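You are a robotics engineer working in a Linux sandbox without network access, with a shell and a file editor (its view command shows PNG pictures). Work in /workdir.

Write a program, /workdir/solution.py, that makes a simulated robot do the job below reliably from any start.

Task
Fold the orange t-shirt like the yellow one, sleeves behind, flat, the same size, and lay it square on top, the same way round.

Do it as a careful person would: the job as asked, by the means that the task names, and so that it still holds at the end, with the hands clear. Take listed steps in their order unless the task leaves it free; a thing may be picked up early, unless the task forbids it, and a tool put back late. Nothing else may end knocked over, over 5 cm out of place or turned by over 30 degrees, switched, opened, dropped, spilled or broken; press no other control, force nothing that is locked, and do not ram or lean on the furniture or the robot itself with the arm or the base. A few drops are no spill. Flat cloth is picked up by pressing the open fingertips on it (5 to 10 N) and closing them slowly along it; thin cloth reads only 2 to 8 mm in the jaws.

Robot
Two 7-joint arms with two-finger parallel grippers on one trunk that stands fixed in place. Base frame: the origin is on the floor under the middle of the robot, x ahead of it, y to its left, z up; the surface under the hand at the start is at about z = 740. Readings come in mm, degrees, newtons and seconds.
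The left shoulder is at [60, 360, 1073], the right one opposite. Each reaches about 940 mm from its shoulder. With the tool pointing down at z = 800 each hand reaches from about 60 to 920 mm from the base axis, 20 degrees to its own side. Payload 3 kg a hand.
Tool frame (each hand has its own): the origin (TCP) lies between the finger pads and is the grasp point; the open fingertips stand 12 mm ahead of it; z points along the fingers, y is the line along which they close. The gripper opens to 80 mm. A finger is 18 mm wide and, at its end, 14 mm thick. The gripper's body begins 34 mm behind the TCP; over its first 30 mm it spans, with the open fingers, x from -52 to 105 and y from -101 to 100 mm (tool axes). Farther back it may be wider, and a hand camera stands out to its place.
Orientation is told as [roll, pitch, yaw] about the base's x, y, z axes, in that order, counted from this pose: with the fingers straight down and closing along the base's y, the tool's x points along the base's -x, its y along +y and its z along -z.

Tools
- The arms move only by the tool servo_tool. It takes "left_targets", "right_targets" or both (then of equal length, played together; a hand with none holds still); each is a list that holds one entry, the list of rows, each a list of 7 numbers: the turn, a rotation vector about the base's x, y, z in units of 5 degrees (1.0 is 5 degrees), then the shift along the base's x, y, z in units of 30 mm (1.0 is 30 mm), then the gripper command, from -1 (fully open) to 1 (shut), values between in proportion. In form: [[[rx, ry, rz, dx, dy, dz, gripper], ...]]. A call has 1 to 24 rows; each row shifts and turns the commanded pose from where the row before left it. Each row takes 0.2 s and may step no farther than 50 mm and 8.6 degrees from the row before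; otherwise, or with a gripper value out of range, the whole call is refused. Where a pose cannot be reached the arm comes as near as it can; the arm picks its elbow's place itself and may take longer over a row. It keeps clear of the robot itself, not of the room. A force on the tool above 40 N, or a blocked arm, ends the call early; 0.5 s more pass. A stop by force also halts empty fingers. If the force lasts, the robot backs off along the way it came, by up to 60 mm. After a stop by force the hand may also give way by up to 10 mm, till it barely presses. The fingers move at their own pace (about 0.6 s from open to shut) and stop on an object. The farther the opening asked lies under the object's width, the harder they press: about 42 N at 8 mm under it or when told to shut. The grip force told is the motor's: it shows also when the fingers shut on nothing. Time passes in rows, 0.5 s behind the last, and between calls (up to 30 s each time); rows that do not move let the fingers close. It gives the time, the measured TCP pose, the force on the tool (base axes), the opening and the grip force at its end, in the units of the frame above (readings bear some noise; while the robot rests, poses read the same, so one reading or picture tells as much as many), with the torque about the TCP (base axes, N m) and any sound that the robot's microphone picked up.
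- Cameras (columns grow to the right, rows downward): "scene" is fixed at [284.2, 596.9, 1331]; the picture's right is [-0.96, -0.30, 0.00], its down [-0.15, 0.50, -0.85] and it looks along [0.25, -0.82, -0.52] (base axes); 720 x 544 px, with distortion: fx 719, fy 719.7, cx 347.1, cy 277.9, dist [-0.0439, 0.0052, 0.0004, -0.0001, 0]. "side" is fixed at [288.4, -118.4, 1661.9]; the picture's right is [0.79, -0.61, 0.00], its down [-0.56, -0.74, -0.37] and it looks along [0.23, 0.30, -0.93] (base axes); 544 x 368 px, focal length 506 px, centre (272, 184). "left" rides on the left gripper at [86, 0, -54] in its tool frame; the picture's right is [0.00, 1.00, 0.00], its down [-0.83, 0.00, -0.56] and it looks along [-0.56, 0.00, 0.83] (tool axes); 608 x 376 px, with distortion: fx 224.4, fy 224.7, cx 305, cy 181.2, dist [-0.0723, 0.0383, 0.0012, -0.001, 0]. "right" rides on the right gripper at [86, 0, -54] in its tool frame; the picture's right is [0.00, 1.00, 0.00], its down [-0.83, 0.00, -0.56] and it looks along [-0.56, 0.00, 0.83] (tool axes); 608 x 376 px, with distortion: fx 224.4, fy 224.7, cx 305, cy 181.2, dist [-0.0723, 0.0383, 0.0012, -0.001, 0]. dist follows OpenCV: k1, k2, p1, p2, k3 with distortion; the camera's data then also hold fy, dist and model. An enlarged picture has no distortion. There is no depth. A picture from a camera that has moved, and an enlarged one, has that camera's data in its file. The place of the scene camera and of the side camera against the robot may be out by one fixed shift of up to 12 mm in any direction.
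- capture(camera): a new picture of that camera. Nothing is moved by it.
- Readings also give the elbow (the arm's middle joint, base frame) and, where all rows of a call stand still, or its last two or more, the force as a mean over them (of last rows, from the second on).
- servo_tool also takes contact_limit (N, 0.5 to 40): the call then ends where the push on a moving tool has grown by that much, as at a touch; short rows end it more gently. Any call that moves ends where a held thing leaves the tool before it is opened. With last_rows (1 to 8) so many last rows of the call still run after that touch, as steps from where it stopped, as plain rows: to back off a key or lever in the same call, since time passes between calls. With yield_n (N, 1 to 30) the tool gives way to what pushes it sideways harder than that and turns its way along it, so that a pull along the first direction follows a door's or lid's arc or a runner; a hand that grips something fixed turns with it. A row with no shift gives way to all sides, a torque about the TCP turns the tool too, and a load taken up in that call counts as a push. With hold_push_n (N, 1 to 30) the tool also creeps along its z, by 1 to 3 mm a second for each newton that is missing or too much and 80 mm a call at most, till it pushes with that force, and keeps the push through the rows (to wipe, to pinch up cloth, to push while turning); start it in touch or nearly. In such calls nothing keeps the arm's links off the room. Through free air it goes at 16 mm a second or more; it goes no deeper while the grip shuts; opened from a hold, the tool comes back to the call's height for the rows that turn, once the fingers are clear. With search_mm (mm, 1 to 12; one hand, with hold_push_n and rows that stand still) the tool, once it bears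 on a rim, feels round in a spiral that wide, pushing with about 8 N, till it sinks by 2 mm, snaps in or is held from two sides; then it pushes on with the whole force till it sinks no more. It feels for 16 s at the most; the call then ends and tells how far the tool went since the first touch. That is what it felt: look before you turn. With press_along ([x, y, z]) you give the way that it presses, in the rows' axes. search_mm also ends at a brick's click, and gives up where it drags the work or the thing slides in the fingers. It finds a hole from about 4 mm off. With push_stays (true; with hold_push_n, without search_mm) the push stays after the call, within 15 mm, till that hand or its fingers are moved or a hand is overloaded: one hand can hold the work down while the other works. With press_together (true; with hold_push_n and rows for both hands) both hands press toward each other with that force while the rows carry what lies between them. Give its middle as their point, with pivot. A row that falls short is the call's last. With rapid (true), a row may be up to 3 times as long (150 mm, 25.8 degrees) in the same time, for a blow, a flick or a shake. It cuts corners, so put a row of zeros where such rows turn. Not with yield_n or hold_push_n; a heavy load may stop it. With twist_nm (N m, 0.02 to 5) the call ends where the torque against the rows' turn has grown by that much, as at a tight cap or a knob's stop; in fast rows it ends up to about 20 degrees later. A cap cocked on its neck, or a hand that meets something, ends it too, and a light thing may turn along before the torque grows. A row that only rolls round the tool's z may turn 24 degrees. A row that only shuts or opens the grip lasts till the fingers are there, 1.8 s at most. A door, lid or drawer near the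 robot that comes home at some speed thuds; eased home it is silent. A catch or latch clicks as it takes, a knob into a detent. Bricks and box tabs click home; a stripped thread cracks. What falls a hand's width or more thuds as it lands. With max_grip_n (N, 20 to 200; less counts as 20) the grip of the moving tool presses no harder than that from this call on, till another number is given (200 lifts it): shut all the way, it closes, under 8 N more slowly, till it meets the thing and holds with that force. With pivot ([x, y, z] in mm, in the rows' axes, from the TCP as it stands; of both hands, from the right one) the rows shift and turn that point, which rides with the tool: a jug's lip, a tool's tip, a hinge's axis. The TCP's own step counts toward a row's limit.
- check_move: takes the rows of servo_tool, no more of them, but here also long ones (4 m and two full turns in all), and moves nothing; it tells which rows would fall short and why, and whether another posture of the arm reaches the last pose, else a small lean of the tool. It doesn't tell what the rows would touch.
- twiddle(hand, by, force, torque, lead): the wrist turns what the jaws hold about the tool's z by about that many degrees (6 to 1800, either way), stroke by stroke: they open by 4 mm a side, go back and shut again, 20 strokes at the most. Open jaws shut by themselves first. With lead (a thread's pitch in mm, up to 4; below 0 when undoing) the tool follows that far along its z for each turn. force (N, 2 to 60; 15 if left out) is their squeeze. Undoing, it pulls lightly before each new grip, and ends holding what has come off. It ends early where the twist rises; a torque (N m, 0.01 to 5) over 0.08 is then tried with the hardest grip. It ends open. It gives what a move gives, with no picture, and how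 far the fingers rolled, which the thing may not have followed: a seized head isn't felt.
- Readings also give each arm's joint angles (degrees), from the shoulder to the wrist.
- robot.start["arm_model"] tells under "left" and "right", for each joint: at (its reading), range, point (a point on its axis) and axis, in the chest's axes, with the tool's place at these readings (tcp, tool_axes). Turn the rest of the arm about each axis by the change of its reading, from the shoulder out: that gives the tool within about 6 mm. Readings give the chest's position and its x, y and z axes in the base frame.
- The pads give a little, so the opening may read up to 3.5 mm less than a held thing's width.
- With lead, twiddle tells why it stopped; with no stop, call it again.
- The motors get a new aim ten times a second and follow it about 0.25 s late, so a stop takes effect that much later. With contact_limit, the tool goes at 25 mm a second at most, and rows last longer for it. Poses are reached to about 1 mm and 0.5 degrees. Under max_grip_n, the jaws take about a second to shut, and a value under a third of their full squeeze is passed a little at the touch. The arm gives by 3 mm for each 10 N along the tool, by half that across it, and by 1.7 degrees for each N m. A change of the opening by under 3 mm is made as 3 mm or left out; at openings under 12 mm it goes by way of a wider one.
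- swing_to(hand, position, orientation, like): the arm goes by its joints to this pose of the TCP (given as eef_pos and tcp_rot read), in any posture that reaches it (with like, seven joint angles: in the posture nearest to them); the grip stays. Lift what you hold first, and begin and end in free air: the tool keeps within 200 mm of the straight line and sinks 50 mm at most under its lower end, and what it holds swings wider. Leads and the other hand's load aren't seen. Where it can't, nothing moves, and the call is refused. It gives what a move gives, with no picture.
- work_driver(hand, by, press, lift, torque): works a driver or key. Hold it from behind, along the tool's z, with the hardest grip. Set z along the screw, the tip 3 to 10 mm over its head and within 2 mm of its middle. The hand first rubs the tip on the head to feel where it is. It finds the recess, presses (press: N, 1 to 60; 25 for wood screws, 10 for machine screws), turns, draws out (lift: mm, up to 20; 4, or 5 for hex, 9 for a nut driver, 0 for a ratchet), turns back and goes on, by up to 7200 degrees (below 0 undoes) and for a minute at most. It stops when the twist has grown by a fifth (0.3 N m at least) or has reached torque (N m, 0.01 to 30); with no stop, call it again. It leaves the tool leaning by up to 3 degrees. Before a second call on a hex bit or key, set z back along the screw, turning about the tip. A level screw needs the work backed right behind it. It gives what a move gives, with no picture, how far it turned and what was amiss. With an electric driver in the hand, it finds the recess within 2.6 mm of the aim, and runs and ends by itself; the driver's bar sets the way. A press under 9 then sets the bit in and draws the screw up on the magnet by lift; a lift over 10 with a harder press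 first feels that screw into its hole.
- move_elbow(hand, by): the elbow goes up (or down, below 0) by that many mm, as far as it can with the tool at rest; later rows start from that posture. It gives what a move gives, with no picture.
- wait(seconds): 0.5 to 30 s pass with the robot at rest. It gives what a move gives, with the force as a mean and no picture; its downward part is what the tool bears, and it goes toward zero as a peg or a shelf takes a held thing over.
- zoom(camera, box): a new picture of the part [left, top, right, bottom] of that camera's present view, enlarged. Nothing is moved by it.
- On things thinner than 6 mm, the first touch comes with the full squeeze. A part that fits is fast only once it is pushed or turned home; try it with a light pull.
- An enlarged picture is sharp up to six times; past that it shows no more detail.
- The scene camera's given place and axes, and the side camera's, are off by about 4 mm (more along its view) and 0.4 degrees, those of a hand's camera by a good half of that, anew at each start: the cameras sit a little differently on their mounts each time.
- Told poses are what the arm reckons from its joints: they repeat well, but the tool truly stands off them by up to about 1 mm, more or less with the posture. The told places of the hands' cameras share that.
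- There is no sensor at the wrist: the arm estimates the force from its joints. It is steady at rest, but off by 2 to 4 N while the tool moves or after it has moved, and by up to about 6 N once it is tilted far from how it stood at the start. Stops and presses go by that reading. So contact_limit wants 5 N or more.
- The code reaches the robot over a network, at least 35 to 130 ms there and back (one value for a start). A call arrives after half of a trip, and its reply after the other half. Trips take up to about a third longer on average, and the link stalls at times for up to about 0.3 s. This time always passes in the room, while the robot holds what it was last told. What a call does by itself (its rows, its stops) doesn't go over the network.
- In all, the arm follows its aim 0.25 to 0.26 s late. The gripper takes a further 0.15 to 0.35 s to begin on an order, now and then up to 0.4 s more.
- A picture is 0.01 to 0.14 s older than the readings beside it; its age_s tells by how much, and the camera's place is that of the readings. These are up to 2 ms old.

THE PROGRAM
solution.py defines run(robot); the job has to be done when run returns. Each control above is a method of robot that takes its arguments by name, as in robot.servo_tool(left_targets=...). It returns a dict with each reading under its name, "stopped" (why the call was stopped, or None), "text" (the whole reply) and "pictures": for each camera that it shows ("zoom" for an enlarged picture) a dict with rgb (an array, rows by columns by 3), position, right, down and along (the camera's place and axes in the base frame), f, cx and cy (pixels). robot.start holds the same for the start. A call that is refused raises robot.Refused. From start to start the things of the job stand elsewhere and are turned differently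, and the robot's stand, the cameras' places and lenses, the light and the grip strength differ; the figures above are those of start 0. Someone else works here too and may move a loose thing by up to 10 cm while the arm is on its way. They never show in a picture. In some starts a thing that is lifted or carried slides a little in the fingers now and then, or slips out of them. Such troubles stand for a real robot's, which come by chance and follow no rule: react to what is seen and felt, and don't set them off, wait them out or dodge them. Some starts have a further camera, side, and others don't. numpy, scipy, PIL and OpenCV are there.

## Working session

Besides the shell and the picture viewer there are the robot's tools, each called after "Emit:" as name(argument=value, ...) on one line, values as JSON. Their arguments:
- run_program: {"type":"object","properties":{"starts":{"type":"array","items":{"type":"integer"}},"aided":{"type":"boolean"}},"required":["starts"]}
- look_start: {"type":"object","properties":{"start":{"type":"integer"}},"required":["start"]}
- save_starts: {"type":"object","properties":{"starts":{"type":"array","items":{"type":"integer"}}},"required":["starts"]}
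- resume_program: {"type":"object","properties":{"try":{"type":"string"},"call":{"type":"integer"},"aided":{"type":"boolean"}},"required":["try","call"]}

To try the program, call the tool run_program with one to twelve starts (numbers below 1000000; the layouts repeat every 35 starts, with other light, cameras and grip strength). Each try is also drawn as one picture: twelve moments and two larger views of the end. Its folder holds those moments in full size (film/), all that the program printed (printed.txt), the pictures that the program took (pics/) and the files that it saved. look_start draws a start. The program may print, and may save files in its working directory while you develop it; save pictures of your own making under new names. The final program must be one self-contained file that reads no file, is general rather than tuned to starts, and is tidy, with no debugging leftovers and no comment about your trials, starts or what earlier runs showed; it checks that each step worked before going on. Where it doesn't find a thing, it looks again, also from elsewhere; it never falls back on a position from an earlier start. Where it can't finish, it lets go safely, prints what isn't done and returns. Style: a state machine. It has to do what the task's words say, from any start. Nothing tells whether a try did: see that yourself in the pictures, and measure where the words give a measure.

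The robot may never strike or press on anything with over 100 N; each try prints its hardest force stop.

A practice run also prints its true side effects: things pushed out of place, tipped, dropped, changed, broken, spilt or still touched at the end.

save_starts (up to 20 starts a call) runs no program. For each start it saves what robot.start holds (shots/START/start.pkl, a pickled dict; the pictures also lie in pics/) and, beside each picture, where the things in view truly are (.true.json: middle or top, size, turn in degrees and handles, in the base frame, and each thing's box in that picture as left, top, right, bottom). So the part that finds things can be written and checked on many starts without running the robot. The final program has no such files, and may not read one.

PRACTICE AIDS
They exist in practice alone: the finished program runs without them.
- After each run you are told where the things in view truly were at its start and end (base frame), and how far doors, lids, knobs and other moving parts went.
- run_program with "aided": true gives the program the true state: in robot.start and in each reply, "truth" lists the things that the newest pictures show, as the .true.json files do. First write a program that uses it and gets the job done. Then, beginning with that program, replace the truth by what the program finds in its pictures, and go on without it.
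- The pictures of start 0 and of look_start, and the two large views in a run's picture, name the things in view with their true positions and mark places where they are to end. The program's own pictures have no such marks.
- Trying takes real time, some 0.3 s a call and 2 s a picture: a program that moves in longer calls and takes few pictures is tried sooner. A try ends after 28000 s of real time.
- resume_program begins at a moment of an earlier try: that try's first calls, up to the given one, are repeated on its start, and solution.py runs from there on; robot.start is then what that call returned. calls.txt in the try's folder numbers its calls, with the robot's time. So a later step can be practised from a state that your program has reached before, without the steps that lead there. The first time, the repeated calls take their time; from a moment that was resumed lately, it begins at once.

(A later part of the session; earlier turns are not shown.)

View /workdir/tmp/a.png

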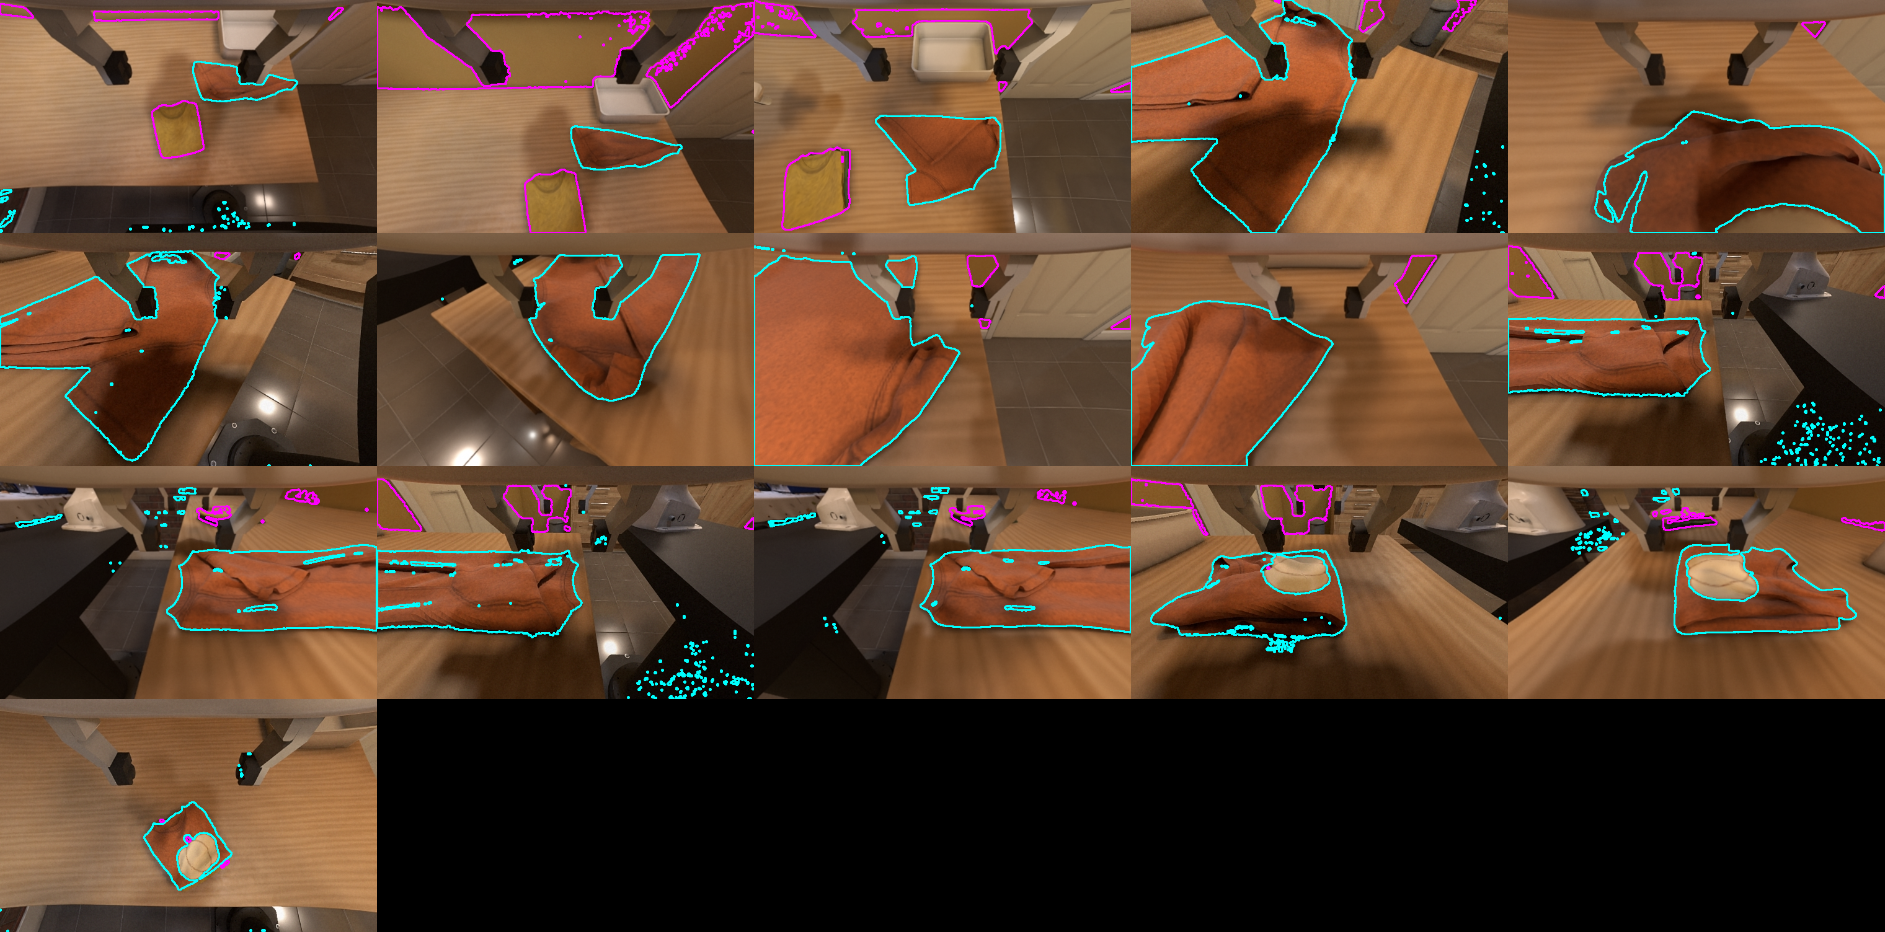

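```bash
cd /workdir && wc -l src/*.py && cat src/a_base.py src/b_vision.py
```

```text
  168 src/a_base.py
  206 src/b_vision.py
  247 src/c_motion.py
  433 src/d_job.py
   52 src/z_dev.py
 1106 total
"""Fold the orange t-shirt like the yellow one and lay it on the pile.

The shirt is hung up by a sleeve and the opposite hem corner, which shakes it out, and is
laid down. It is then taken by the shoulders and drawn flat, face down. Sleeves and sides
are folded onto its back, the collar end is turned over onto the hem, and both hands carry
the packet to the pile. The hand cameras check the outcome of every step.

Lengths are in mm, angles in degrees, forces in N.
"""
import re
from collections import Counter, namedtuple

import cv2
import numpy as np
from scipy import ndimage, optimize
from scipy.spatial.transform import Rotation

HANDS = ("left", "right")
SIDE = {"left": 1, "right": -1}
OTHER = {"left": "right", "right": "left"}
HAND_AT = {1: "left", -1: "right"}
TABLE = 740.0

# The flat shirt as (u, d): u across from its middle, d from the collar tips to the hem.
LENGTH = 430.0
HALF_WIDTH = 160.0
SHOULDER = (132.0, 38.0)
YOKE = [(195, 187), (247, 105), SHOULDER, (52, 0), (30, 13), (0, 18),
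        (-30, 13), (-52, 0), (-115, 30)]
BODY = [(HALF_WIDTH, 215), (HALF_WIDTH, LENGTH), (-HALF_WIDTH, LENGTH), (-HALF_WIDTH, 215)]
SHOULDER_GRIP = (146.0, 67.0)
SLEEVE_GRIP = (228.0, 113.0)
DIAGONAL = (432.0, 500.0)


class Trouble(Exception):
    """A step did not work."""


# ---------------------------------------------------------------- geometry

def vec(*values):
    return np.array(values, float)


def unit(v):
    return np.asarray(v, float) / np.linalg.norm(v)


def rot(roll=0.0, pitch=0.0, yaw=0.0):
    return Rotation.from_euler("xyz", [roll, pitch, yaw], degrees=True)


def heading_of(v):
    return float(np.degrees(np.arctan2(v[1], v[0])))


def direction(heading):
    return vec(np.cos(np.radians(heading)), np.sin(np.radians(heading)))


def wrap(angle, about=0.0, period=360.0):
    return (angle - about + period / 2) % period - period / 2 + about


class Frame:
    """Axes on the table: d runs along the heading and u to the left of it."""

    def __init__(self, origin, heading):
        self.origin = np.array(origin[:2], float)
        self.heading = float(heading)
        self.axes = np.array([direction(heading + 90), direction(heading)])

    def world(self, ud):
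        return self.origin + np.asarray(ud, float) @ self.axes

    def local(self, xy):
        return (np.asarray(xy, float)[..., :2] - self.origin) @ self.axes.T

    def at(self, u, d, z):
        return vec(*self.world((u, d)), z)

    def moved(self, u=0.0, d=0.0, turn=0.0):
        return Frame(self.world((u, d)), self.heading + turn)


class Grid:
    """A level raster of points in the base frame."""

    def __init__(self, low, high, step):
        self.low, self.step = vec(*low), step
        ranges = [np.arange(a, b, step) for a, b in zip(low, high)]
        self.xy = np.stack(np.meshgrid(*ranges, indexing="ij"), -1).astype(float)

    @classmethod
    def around(cls, centre, radius, step=2.0):
        return cls(vec(*centre[:2]) - radius, vec(*centre[:2]) + radius, step)

    def points(self, z):
        return np.dstack([self.xy, np.full(self.xy.shape[:2], z)])

    def read(self, field, xy):
        index = np.moveaxis((np.asarray(xy, float) - self.low) / self.step, -1, 0)
        values = ndimage.map_coordinates(field, index.reshape(2, -1), order=1, mode="nearest")
        return values.reshape(index.shape[1:])

    def depth(self, mask):
        """Signed distance to the mask's outline, positive inside."""
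        inside, outside = (cv2.distanceTransform(np.uint8(m), cv2.DIST_L2, 5)
                           for m in (mask, ~mask))
        return np.clip(np.where(mask, inside - 0.5, 0.5 - outside), -1e3, 1e3) * self.step

    def area(self, mask):
        return np.count_nonzero(mask) * self.step ** 2


def opened(mask, size):
    kernel = cv2.getStructuringElement(cv2.MORPH_ELLIPSE, (size, size))
    return cv2.morphologyEx(np.uint8(mask), cv2.MORPH_OPEN, kernel) > 0


def grown(mask, size):
    kernel = cv2.getStructuringElement(cv2.MORPH_ELLIPSE, (size, size))
    return cv2.dilate(np.uint8(mask), kernel) > 0


def largest(mask):
    labels, count = ndimage.label(mask)
    if count == 0:
        return mask
    return labels == 1 + np.argmax(np.bincount(labels.ravel())[1:])


def hull(mask):
    filled = np.zeros(mask.shape, np.uint8)
    if mask.any():
        cv2.fillConvexPoly(filled, cv2.convexHull(cv2.findNonZero(np.uint8(mask))), 1)
    return filled > 0


def box_of(points, heading):
    """The tightest rectangle: a frame at its middle, near the heading; width; length."""
    angle = cv2.minAreaRect(np.float32(points))[2]
    frame = Frame(points[0], wrap(angle, heading, 90))
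    local = frame.local(points)
    low, high = local.min(0), local.max(0)
    return frame.moved(*(low + high) / 2), *(high - low)


def trace(corners, spacing=12.0):
    """Points along an outline that has the cloth on its right, with outward normals."""
    points, normals = [], []
    for a, b in zip(np.array(corners[:-1], float), np.array(corners[1:], float)):
        count = max(1, round(np.linalg.norm(b - a) / spacing))
        along = unit(b - a)
        points += [a + (b - a) * (k + 0.5) / count for k in range(count)]
        normals += [(-along[1], along[0])] * count
    return np.array(points), np.array(normals)


def fit_outline(grid, depth, outline, frame):
    """Slides and turns the frame till the outline lies on the mask's edge."""
    def misfit(change):
        return grid.read(depth, frame.moved(*change).world(outline))

    best = optimize.least_squares(misfit, np.zeros(3), loss="cauchy", f_scale=4.0,
                                  x_scale=(1, 1, 0.3))
    return frame.moved(*best.x), np.abs(best.fun)


# ---------------------------------------------------------------- vision

class View:
    """A hand camera's picture as colour cues.

    red is 0 for wood and for grey things, high for orange and low for yellow and green;
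    warm is higher for wood than for grey things, and highest for dyed cloth;
    rich is high where a warm colour is also bright, as on the table against the floor;
    dyed is above 0 on orange cloth that hangs before the walls, however dark it is.
    """

    def __init__(self, picture, neutral=None):
        self.picture = picture
        smooth = cv2.GaussianBlur(np.float32(picture["rgb"]), (0, 0), 0.8)
        r, g, b = np.log(smooth + 4).transpose(2, 0, 1)
        red = r - g + 0.6 * np.maximum(b - g, -0.75)
        rich = np.log(np.maximum(smooth[..., 0] - smooth[..., 2], 4))
        self.neutral = np.median(red) if neutral is None else neutral
        self.cues = {"red": red - self.neutral, "warm": r - b, "rich": rich,
                     "dyed": np.minimum(r - g - self.neutral - 0.46, (r - b - 1.0) / 2)}

    def read(self, points, *names):
        """Which of the points the fingers leave in sight, and the named cues there."""
        pic = self.picture
        ray = np.asarray(points, float) - pic["position"]
        x, y, z = (ray @ np.asarray(pic[axis]) for axis in ("right", "down", "along"))
        ahead = z > 1
        x, y = x / np.where(ahead, z, 1), y / np.where(ahead, z, 1)
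        r2 = x * x + y * y
        hidden = (y > 0.72) | ((y > 0.22) & (abs(x) > 0.27) & (abs(x) < 0.62 + y))
        k1, k2, p1, p2, k3 = pic.get("dist", (0, 0, 0, 0, 0))
        scale = 1 + r2 * (k1 + r2 * (k2 + r2 * k3))
        col = pic["cx"] + pic["f"] * (x * scale + 2 * p1 * x * y + p2 * (r2 + 2 * x * x))
        row = pic["cy"] + pic.get("fy", pic["f"]) * (
            y * scale + p1 * (r2 + 2 * y * y) + 2 * p2 * x * y)
        rows, cols = pic["rgb"].shape[:2]
        seen = (ahead & ~hidden & (r2 < 3) & (col > 1) & (col < cols - 2)
                & (row > 1) & (row < rows - 2))
        return seen, *(ndimage.map_coordinates(self.cues[name], [row, col], order=1,
                                               mode="nearest") for name in names)


def is_orange(red):
    return red > 0.15


def is_pile(red):
    return red < -0.12


class Cloth:
    """The orange shirt as it lies, seen from above."""

    def __init__(self, view, centre, z):
        self.grid = Grid.around(centre, 400)
        seen, red = view.read(self.grid.points(z), "red")
        orange = largest(opened(is_orange(red) & seen, 3))
        self.mask = ndimage.binary_fill_holes(orange)
        self.orange = orange
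        self.face_up = self.grid.area(opened(self.mask & ~orange, 7)) > 1500
        self.area = self.grid.area(self.mask)
        self.points = self.grid.xy[self.mask]
        self.depth = self.grid.depth(self.mask)
        self.whole = not (grown(self.mask, 5) & ~ndimage.binary_erosion(seen)).any()

    def middle(self):
        return (self.points.min(0) + self.points.max(0)) / 2

    def still_at(self, view, place, z):
        """Whether a close view shows cloth and bare table round the place as before."""
        near = np.linalg.norm(self.grid.xy - place, axis=-1) < 70
        seen, red = view.read(self.grid.points(z)[near], "red")
        cloth = seen & self.orange[near] & (self.depth[near] > 10)
        bare = seen & (self.depth[near] < -25)
        changed = (cloth & ~is_orange(red)) | (bare & is_orange(red))
        return changed.sum() <= 0.3 * (cloth | bare).sum()

    def find_yoke(self):
        """Frame of the collar, the side of the sleeve that lies free, and the misfit."""
        coarse = self.grid.xy[::4, ::4][self.depth[::4, ::4] > -30]
        origins = coarse[abs(self.grid.read(self.depth, coarse)) < 30]
        points, normals = trace(YOKE, 24)
        probes = np.vstack([points - 10 * normals, points + 10 * normals])
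        wanted = np.repeat([10.0, -10.0], len(points))
        found = []
        for side in (1, -1):
            scores = []
            for heading in range(0, 360, 4):
                places = origins[:, None] + Frame((0, 0), heading).world(probes * (side, 1))
                cost = np.minimum(abs(self.grid.read(self.depth, places) - wanted), 15).mean(1)
                scores.append((cost.min(), heading, origins[np.argmin(cost)]))
            _, heading, origin = min(scores, key=lambda score: score[0])
            outline = trace(YOKE, 8)[0] * (side, 1)
            frame, errors = fit_outline(self.grid, self.depth, outline, Frame(origin, heading))
            found.append((frame, side, np.minimum(errors, 15).mean()))
        return min(found, key=lambda fit: fit[2])

    def find_body(self, guess):
        """Frame of the collar from the sides and the hem, and the misfit of each point."""
        return fit_outline(self.grid, self.depth, trace(BODY, 10)[0], guess)

    def loose_corner(self, allowed):
        """A place just inside the corner that stands out farthest from the heap's far side."""
        centred = self.points - self.points.mean(0)
        across = np.linalg.eigh(centred.T @ centred)[1][:, 0]
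        across *= np.sign(across[0])
        tip = np.argmax(np.where(allowed(self.points), centred @ across, -np.inf))
        near = self.points[np.linalg.norm(self.points - self.points[tip], axis=1) < 45]
        return self.points[tip] + 20 * unit(near.mean(0) - self.points[tip]), heading_of(across)


class Table:
    """Where the table top is, and how far each place is from its edge and from things."""

    def __init__(self, views):
        self.grid = Grid((100, -800), (1250, 800), 4.0)
        wood, orange, yellow, sighted = np.zeros((4, *self.grid.xy.shape[:2]), bool)
        cues = [view.read(self.grid.points(TABLE), "red", "warm", "rich") for view in views]
        for seen, red, _, _ in cues:
            orange |= opened(is_orange(red) & seen, 5)
            yellow |= opened(is_pile(red) & seen, 5)
            sighted |= seen
        orange = hull(largest(orange))
        for view_cues in cues:
            wood |= self.bare_wood(grown(orange, 61), *view_cues)
        top = hull(opened(wood, 7) | orange)
        self.things = opened(top & sighted & ~wood & ~grown(orange, 11), 11)
        self.inland = self.grid.depth(top)
        self.room = self.grid.depth(~self.things)
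        self.shirt = self.grid.xy[orange]
        self.pile = self.grid.xy[largest(opened(yellow & self.things, 15))]

    @staticmethod
    def bare_wood(seed, seen, red, warm, rich):
        """The plain surface that spreads from the seed without crossing a sharp edge."""
        plain = seen & (abs(red) < 0.09)
        if np.count_nonzero(plain & seed) < 200:
            return np.zeros_like(seen)
        for cue, lowest in ((warm, -0.3), (rich, -0.55)):
            slope = ndimage.gaussian_gradient_magnitude(cue, 1.2)
            plain = plain & (cue > np.median(cue[plain & seed]) + lowest) & (slope < 0.03)
        labels, _ = ndimage.label(opened(plain, 5))
        share = np.bincount(labels[seed], minlength=2)[1:]
        return grown(np.isin(labels, 1 + np.flatnonzero(share > 0.3 * share.max())), 5) & seen


class Square:
    """A folded shirt's outline: a frame at its middle that heads to the collar, and its size."""

    def __init__(self, points):
        box = box_of(points, 0.0)[0]
        self.frame = max((box.moved(turn=turn) for turn in (0, 90, 180, -90)),
                         key=lambda frame: self.notch(frame.local(points)))
        self.frame = Frame(self.frame.origin, wrap(self.frame.heading))
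        self.width, self.length = np.ptp(self.frame.local(points), axis=0)

    @staticmethod
    def notch(local):
        """How far the middle of the far end lies behind the points either side of it."""
        def end(u):
            return local[abs(local[:, 0] - u) < 12, 1].max(initial=0.0)
        return min(end(52), end(-52)) - end(0) + 0.05 * (np.ptp(local[:, 1]))


class Packet:
    """The folded orange shirt's outline, in a frame at its middle."""

    def __init__(self, cloth, heading):
        self.frame, self.width, self.length = box_of(cloth.points, heading)
        self.face_up = cloth.face_up
        self.filled = cloth.area / (self.width * self.length)

    def fits(self, pile):
        return (self.face_up and self.filled > 0.82 and -22 < self.width - pile.width < 28
                and -15 < self.length - pile.length < 34)


def yellow_points(view, centre, z):
    grid = Grid.around(centre, 260, 1.5)
    seen, red, rich = view.read(grid.points(z), "red", "rich")
    pile = largest(opened(seen & is_pile(red), 7))
    if grid.area(pile) < 15000:
        return None
    top = largest(opened(pile & (rich > np.median(rich[pile]) - 0.7), 7))
    return grid.xy[top] if not (grown(top, 5) & ~seen).any() else None


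def lowest_tip(views, top):
    """The lowest point of the cloth that hangs from top, where all views agree on cloth."""
    ranges = np.arange(-140, 141, 3.5), np.arange(-140, 141, 3.5), np.arange(-570, -140, 3.0)
    points = top + np.stack(np.meshgrid(*ranges, indexing="ij"), -1)
    solid = np.ones(points.shape[:3], bool)
    sightings = np.zeros(points.shape[:3], int)
    for view in views:
        seen, dyed = view.read(points[solid], "dyed")
        orange = seen & (dyed > 0)
        sightings[solid] += orange
        solid[solid] = orange | ~seen
    cloth = points[largest(ndimage.binary_opening(sightings * solid >= 3, np.ones((2, 2, 2))))]
    if len(cloth) < 2000:
        raise Trouble("no hanging shirt in sight")
    lowest = cloth[cloth[:, 2] < cloth[:, 2].min() + 7]
    lowest = lowest[np.linalg.norm(lowest - lowest[np.argmin(lowest[:, 2])], axis=1) < 25]
    return vec(*lowest[:, :2].mean(0), lowest[:, 2].min())
```

```bash
cd /workdir && cat src/c_motion.py
```

```text
# ---------------------------------------------------------------- motion

Goal = namedtuple("Goal", "position rotation opening", defaults=(None, None, None))
Leg = namedtuple("Leg", "goals step rows", defaults=(48.0, 1))

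OPEN, SHUT = 80.0, 0.0
ELBOW_OUT = [-45, 25, 50, 100, -20, 100, 0]
# Lowest points of the gripper's body and camera from the TCP, with the fingers straight down.
HOUSING = np.array([(x, y, 34) for x in (-30, 30) for y in (-101, 101)]
                   + [(-105, 0, 36), (52, 0, 34)], float)
FULL_STRETCH = 702.0


def shoulder_of(hand):
    return vec(60, 360 * SIDE[hand], 1073)


def span(hand, xy):
    """Level distance from the hand's shoulder."""
    return np.linalg.norm(np.asarray(xy, float)[..., :2] - shoulder_of(hand)[:2], axis=-1)


def stretch(hand, position, rotation):
    """Distance from the shoulder to the wrist's bend at this pose."""
    fingers = rotation.apply([0, 0, -1])
    arm = position - 207 * fingers - shoulder_of(hand)
    along = arm @ fingers
    return np.hypot(along, np.linalg.norm(arm - along * fingers) - 88)


def leaned(hand, position, rotation, floor, keep_jaws_level=False):
    """The rotation, leaned as far as the arm needs to get there and the housing allows."""
    if stretch(hand, position, rotation) <= FULL_STRETCH:
        return rotation
    axis = unit(np.cross(rotation.apply([0, 0, -1]), position - shoulder_of(hand)))
    if keep_jaws_level:
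        closing = rotation.apply([0, 1, 0])
        axis = closing * np.sign(closing @ axis)
    options = [rotation]
    for angle in range(2, 62, 2):
        option = Rotation.from_rotvec(axis * angle, degrees=True) * rotation
        if position[2] + option.apply(HOUSING)[:, 2].min() < floor + 5:
            break
        options.append(option)
    return min(options, key=lambda option: max(FULL_STRETCH, stretch(hand, position, option)))


def between(start, end, step=48.0, rows=1):
    """Goals row by row from start to end, short enough for the servo."""
    turns = {hand: (end[hand].rotation * start[hand].rotation.inv()).as_rotvec() for hand in end}
    shifts = {hand: end[hand].position - start[hand].position for hand in end}
    count = int(np.ceil(max(rows, *(np.linalg.norm(v) / step - 1e-6 for v in shifts.values()),
                            *(np.degrees(np.linalg.norm(v)) / 8.4 - 1e-6 for v in turns.values()))))
    return [{hand: Goal(start[hand].position + shifts[hand] * k / count,
                        Rotation.from_rotvec(turns[hand] * k / count) * start[hand].rotation,
                        end[hand].opening) for hand in end} for k in range(1, count + 1)]


class Arms:
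    """Both arms, moved by absolute goals."""

    def __init__(self, robot):
        self.robot = robot
        self.reading = robot.start
        self.floor = TABLE
        self.aim, self.wanted, self.neutral = {}, {}, {}
        for hand in HANDS:
            self.aim[hand] = Goal(opening=OPEN)
            self.settle(hand)

    def position(self, hand):
        return vec(*self.reading[hand + "_eef_pos"])

    def holds(self, hand):
        return self.aim[hand].opening == SHUT and self.reading[hand + "_width"] > 0.7

    def settle(self, hand):
        """Takes the measured pose as the commanded one."""
        self.wanted[hand] = rot(*self.reading[hand + "_tcp_rot"])
        self.aim[hand] = Goal(self.position(hand), self.wanted[hand], self.aim[hand].opening)

    def view(self, hand):
        picture = self.robot.capture(camera=hand)["pictures"][hand]
        view = View(picture, self.neutral.get(hand))
        self.neutral[hand] = view.neutral
        return view

    def move(self, *legs):
        """Runs through the legs; what a goal leaves out stays as it was."""
        hands = [hand for hand in HANDS if any(hand in leg.goals for leg in legs)]
        now = {hand: self.aim[hand] for hand in hands}
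        path = []
        for leg in legs:
            end = {hand: self.complete(hand, leg.goals.get(hand, Goal()), now[hand])
                   for hand in hands}
            path += between(now, end, leg.step, leg.rows)
            now = end
        self.follow(path)

    def complete(self, hand, goal, before):
        opening = before.opening if goal.opening is None else goal.opening
        if goal.position is None and goal.rotation is None:
            return before._replace(opening=opening)
        position = before.position if goal.position is None else vec(*goal.position)
        if goal.rotation is not None:
            self.wanted[hand] = goal.rotation
        return Goal(position, leaned(hand, position, self.wanted[hand], self.floor), opening)

    def follow(self, path):
        """Sends the rows; after one that falls short it goes on with the next."""
        last, shortfalls = path[-1], 0
        while path:
            path = between(self.aim, path[0], 49.5) + path[1:]
            done = min(len(path), 24)
            self.reading = self.robot.servo_tool(**{
                hand + "_targets": [self.rows(hand, path[:done])] for hand in last})
            short = re.search(r"out of reach.*?row (\d+)", self.reading["text"])
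            if short:
                done, shortfalls = int(short.group(1)), shortfalls + 1
            self.aim.update(path[done - 1])
            path = path[done:]
            if short or self.reading["stopped"]:
                for hand in last:
                    self.settle(hand)
            if self.reading["stopped"]:
                raise Trouble(self.reading["stopped"])
            if shortfalls > 12:
                break
        if any(np.linalg.norm(self.position(hand) - last[hand].position) > 30 for hand in last):
            raise Trouble("a place is out of reach")

    def rows(self, hand, path):
        rows, before = [], self.aim[hand]
        for goal in (step[hand] for step in path):
            turn = (goal.rotation * before.rotation.inv()).as_rotvec(degrees=True) / 5
            shift = (goal.position - before.position) / 30
            rows.append([*map(float, turn), *map(float, shift), float(1 - goal.opening / 40)])
            before = goal
        return rows

    def unwind(self, hand, always=False):
        """Brings the elbow outward before the shoulder joint winds up to its stop."""
        joints = self.reading[hand + "_joint angles"]
        if not always and (joints[1] > 0 or abs(joints[0]) < 80):
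            return
        try:
            self.reading = self.robot.swing_to(
                hand=hand, position=self.reading[hand + "_eef_pos"],
                orientation=self.reading[hand + "_tcp_rot"], like=ELBOW_OUT)
        except self.robot.Refused:
            return
        self.settle(hand)

    def raised(self, hands, by):
        return Leg({hand: Goal(self.aim[hand].position + (0, 0, by)) for hand in hands})

    def press(self, hands, force):
        """Goes up or down a little till each hand's fingertips bear on the cloth."""
        for _ in range(6):
            missing = {hand: force - self.reading[hand + "_ft_force"][2] for hand in hands}
            if all(-5 < value < 3 for value in missing.values()):
                return
            self.move(Leg({hand: Goal(self.aim[hand].position - (0, 0, np.clip(value * 0.55, -6, 5)))
                           for hand, value in missing.items()}))


def grip(hands, opening):
    return Leg({hand: Goal(opening=opening) for hand in hands})


def pause(hands, seconds):
    return Leg({hand: Goal() for hand in hands}, rows=round(seconds / 0.2))


def parked(hand):
    return Goal((600, 480 * SIDE[hand], 950), rot(), OPEN)


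def abreast(frame, half, d, z, tilt=0.0, opening=None, step=48.0):
    """Both hands side by side across the frame, closing along it, with the cameras outward."""
    return Leg({hand: Goal(frame.at(SIDE[hand] * half, d, z),
                           rot(0, -tilt, frame.heading - 90 * SIDE[hand]), opening)
                for hand in HANDS}, step)


# ---------------------------------------------------------------- choice of places

def best_place(table, needs, reaches, headings):
    """The frame that best keeps the needed points on bare table and within reach.

    needs: (u, d, distance from the table's edge, distance from things, weight)
    reaches: (hands of which one must get there, u, d, longest span)
    """
    origins = Grid((200, -450), (950, 400), 10.0).xy.reshape(-1, 2)
    best = []
    for heading in headings:
        axes = Frame((0, 0), heading)
        cost = np.full(len(origins), 0.6 * heading ** 2)
        for u, d, inland, room, weight in needs:
            places = origins + axes.world((u, d))
            for field, least in ((table.inland, inland), (table.room, room)):
                cost += weight * np.maximum(least - table.grid.read(field, places), 0) ** 2
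        for hands, u, d, longest in reaches:
            places = origins + axes.world((u, d))
            spans = np.min([span(hand, places) for hand in hands], axis=0)
            cost += 2 * np.maximum(spans - longest, 0) ** 2
            cost += 0.01 * np.maximum(spans - longest + 150, 0) ** 2
            cost += 2 * np.maximum(270 - places[:, 0], 0) ** 2
        best.append((cost.min(), heading, origins[np.argmin(cost)]))
    _, heading, origin = min(best, key=lambda option: option[0])
    return Frame(origin, heading)


def folding_place(table):
    """Where the collar is to lie while the shirt is folded."""
    needs, reaches = [(0, d, 0, 150, 1) for d in (150, 300)], []
    for side in (1, -1):
        needs += [(side * 55, 0, 25, 30, 0.15), (side * 80, 10, 5, 100, 1), (side * 146, 45, 10, 60, 1),
                  (side * 228, 120, 22, 25, 0.6), (side * 215, 180, 15, 20, 0.3),
                  (side * 160, 250, 20, 40, 1), (side * 160, 340, 20, 40, 1),
                  (side * 160, 430, 25, 70, 1), (side * 60, 430, 25, 75, 1)]
        reaches += [([HAND_AT[side]], side * 146, 440, 880), ([HAND_AT[side]], side * 68, 30, 780),
                    (HANDS, side * 146, 412, 845), (HANDS, side * 48, 412, 875)]
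    return best_place(table, needs, reaches, range(-45, 46, 5))


def laying_place(table, sleeve_sides):
    """Where the hands let go of the shirt that they have drawn out by its diagonal."""
    needs, reaches = [], []
    for side in sleeve_sides:
        needs += [(side * 248, -63, 35, 110, 2), (-side * 23, -250, 35, 110, 2),
                  (side * 185, -215, 20, 30, 1), (-side * 90, -290, 10, 20, 0.5),
                  (side * 222, 0, 15, 110, 1), (-side * 222, 0, -50, 40, 0.5),
                  (0, 0, 20, 40, 0.5), (-side * 100, -130, 0, 10, 0.3)]
        reaches += [([HAND_AT[side]], side * 248, -63, 770), ([HAND_AT[-side]], -side * 23, -250, 770)]
    for side in (1, -1):
        reaches += [([HAND_AT[side]], side * 222, 0, 800), ([HAND_AT[side]], side * 222, -330, 800)]
    return best_place(table, needs, reaches, range(-45, 46, 5))


def hanging_place(table):
    """Where the shirt is held up: over bare table, and within easy reach of both hands."""
    needs = [(0, 0, 140, 120, 1)]
    reaches = [([hand], 0, 0, 690) for hand in HANDS] + [(HANDS, 0, -250, 900)]
    return best_place(table, needs, reaches, [0]).origin
```

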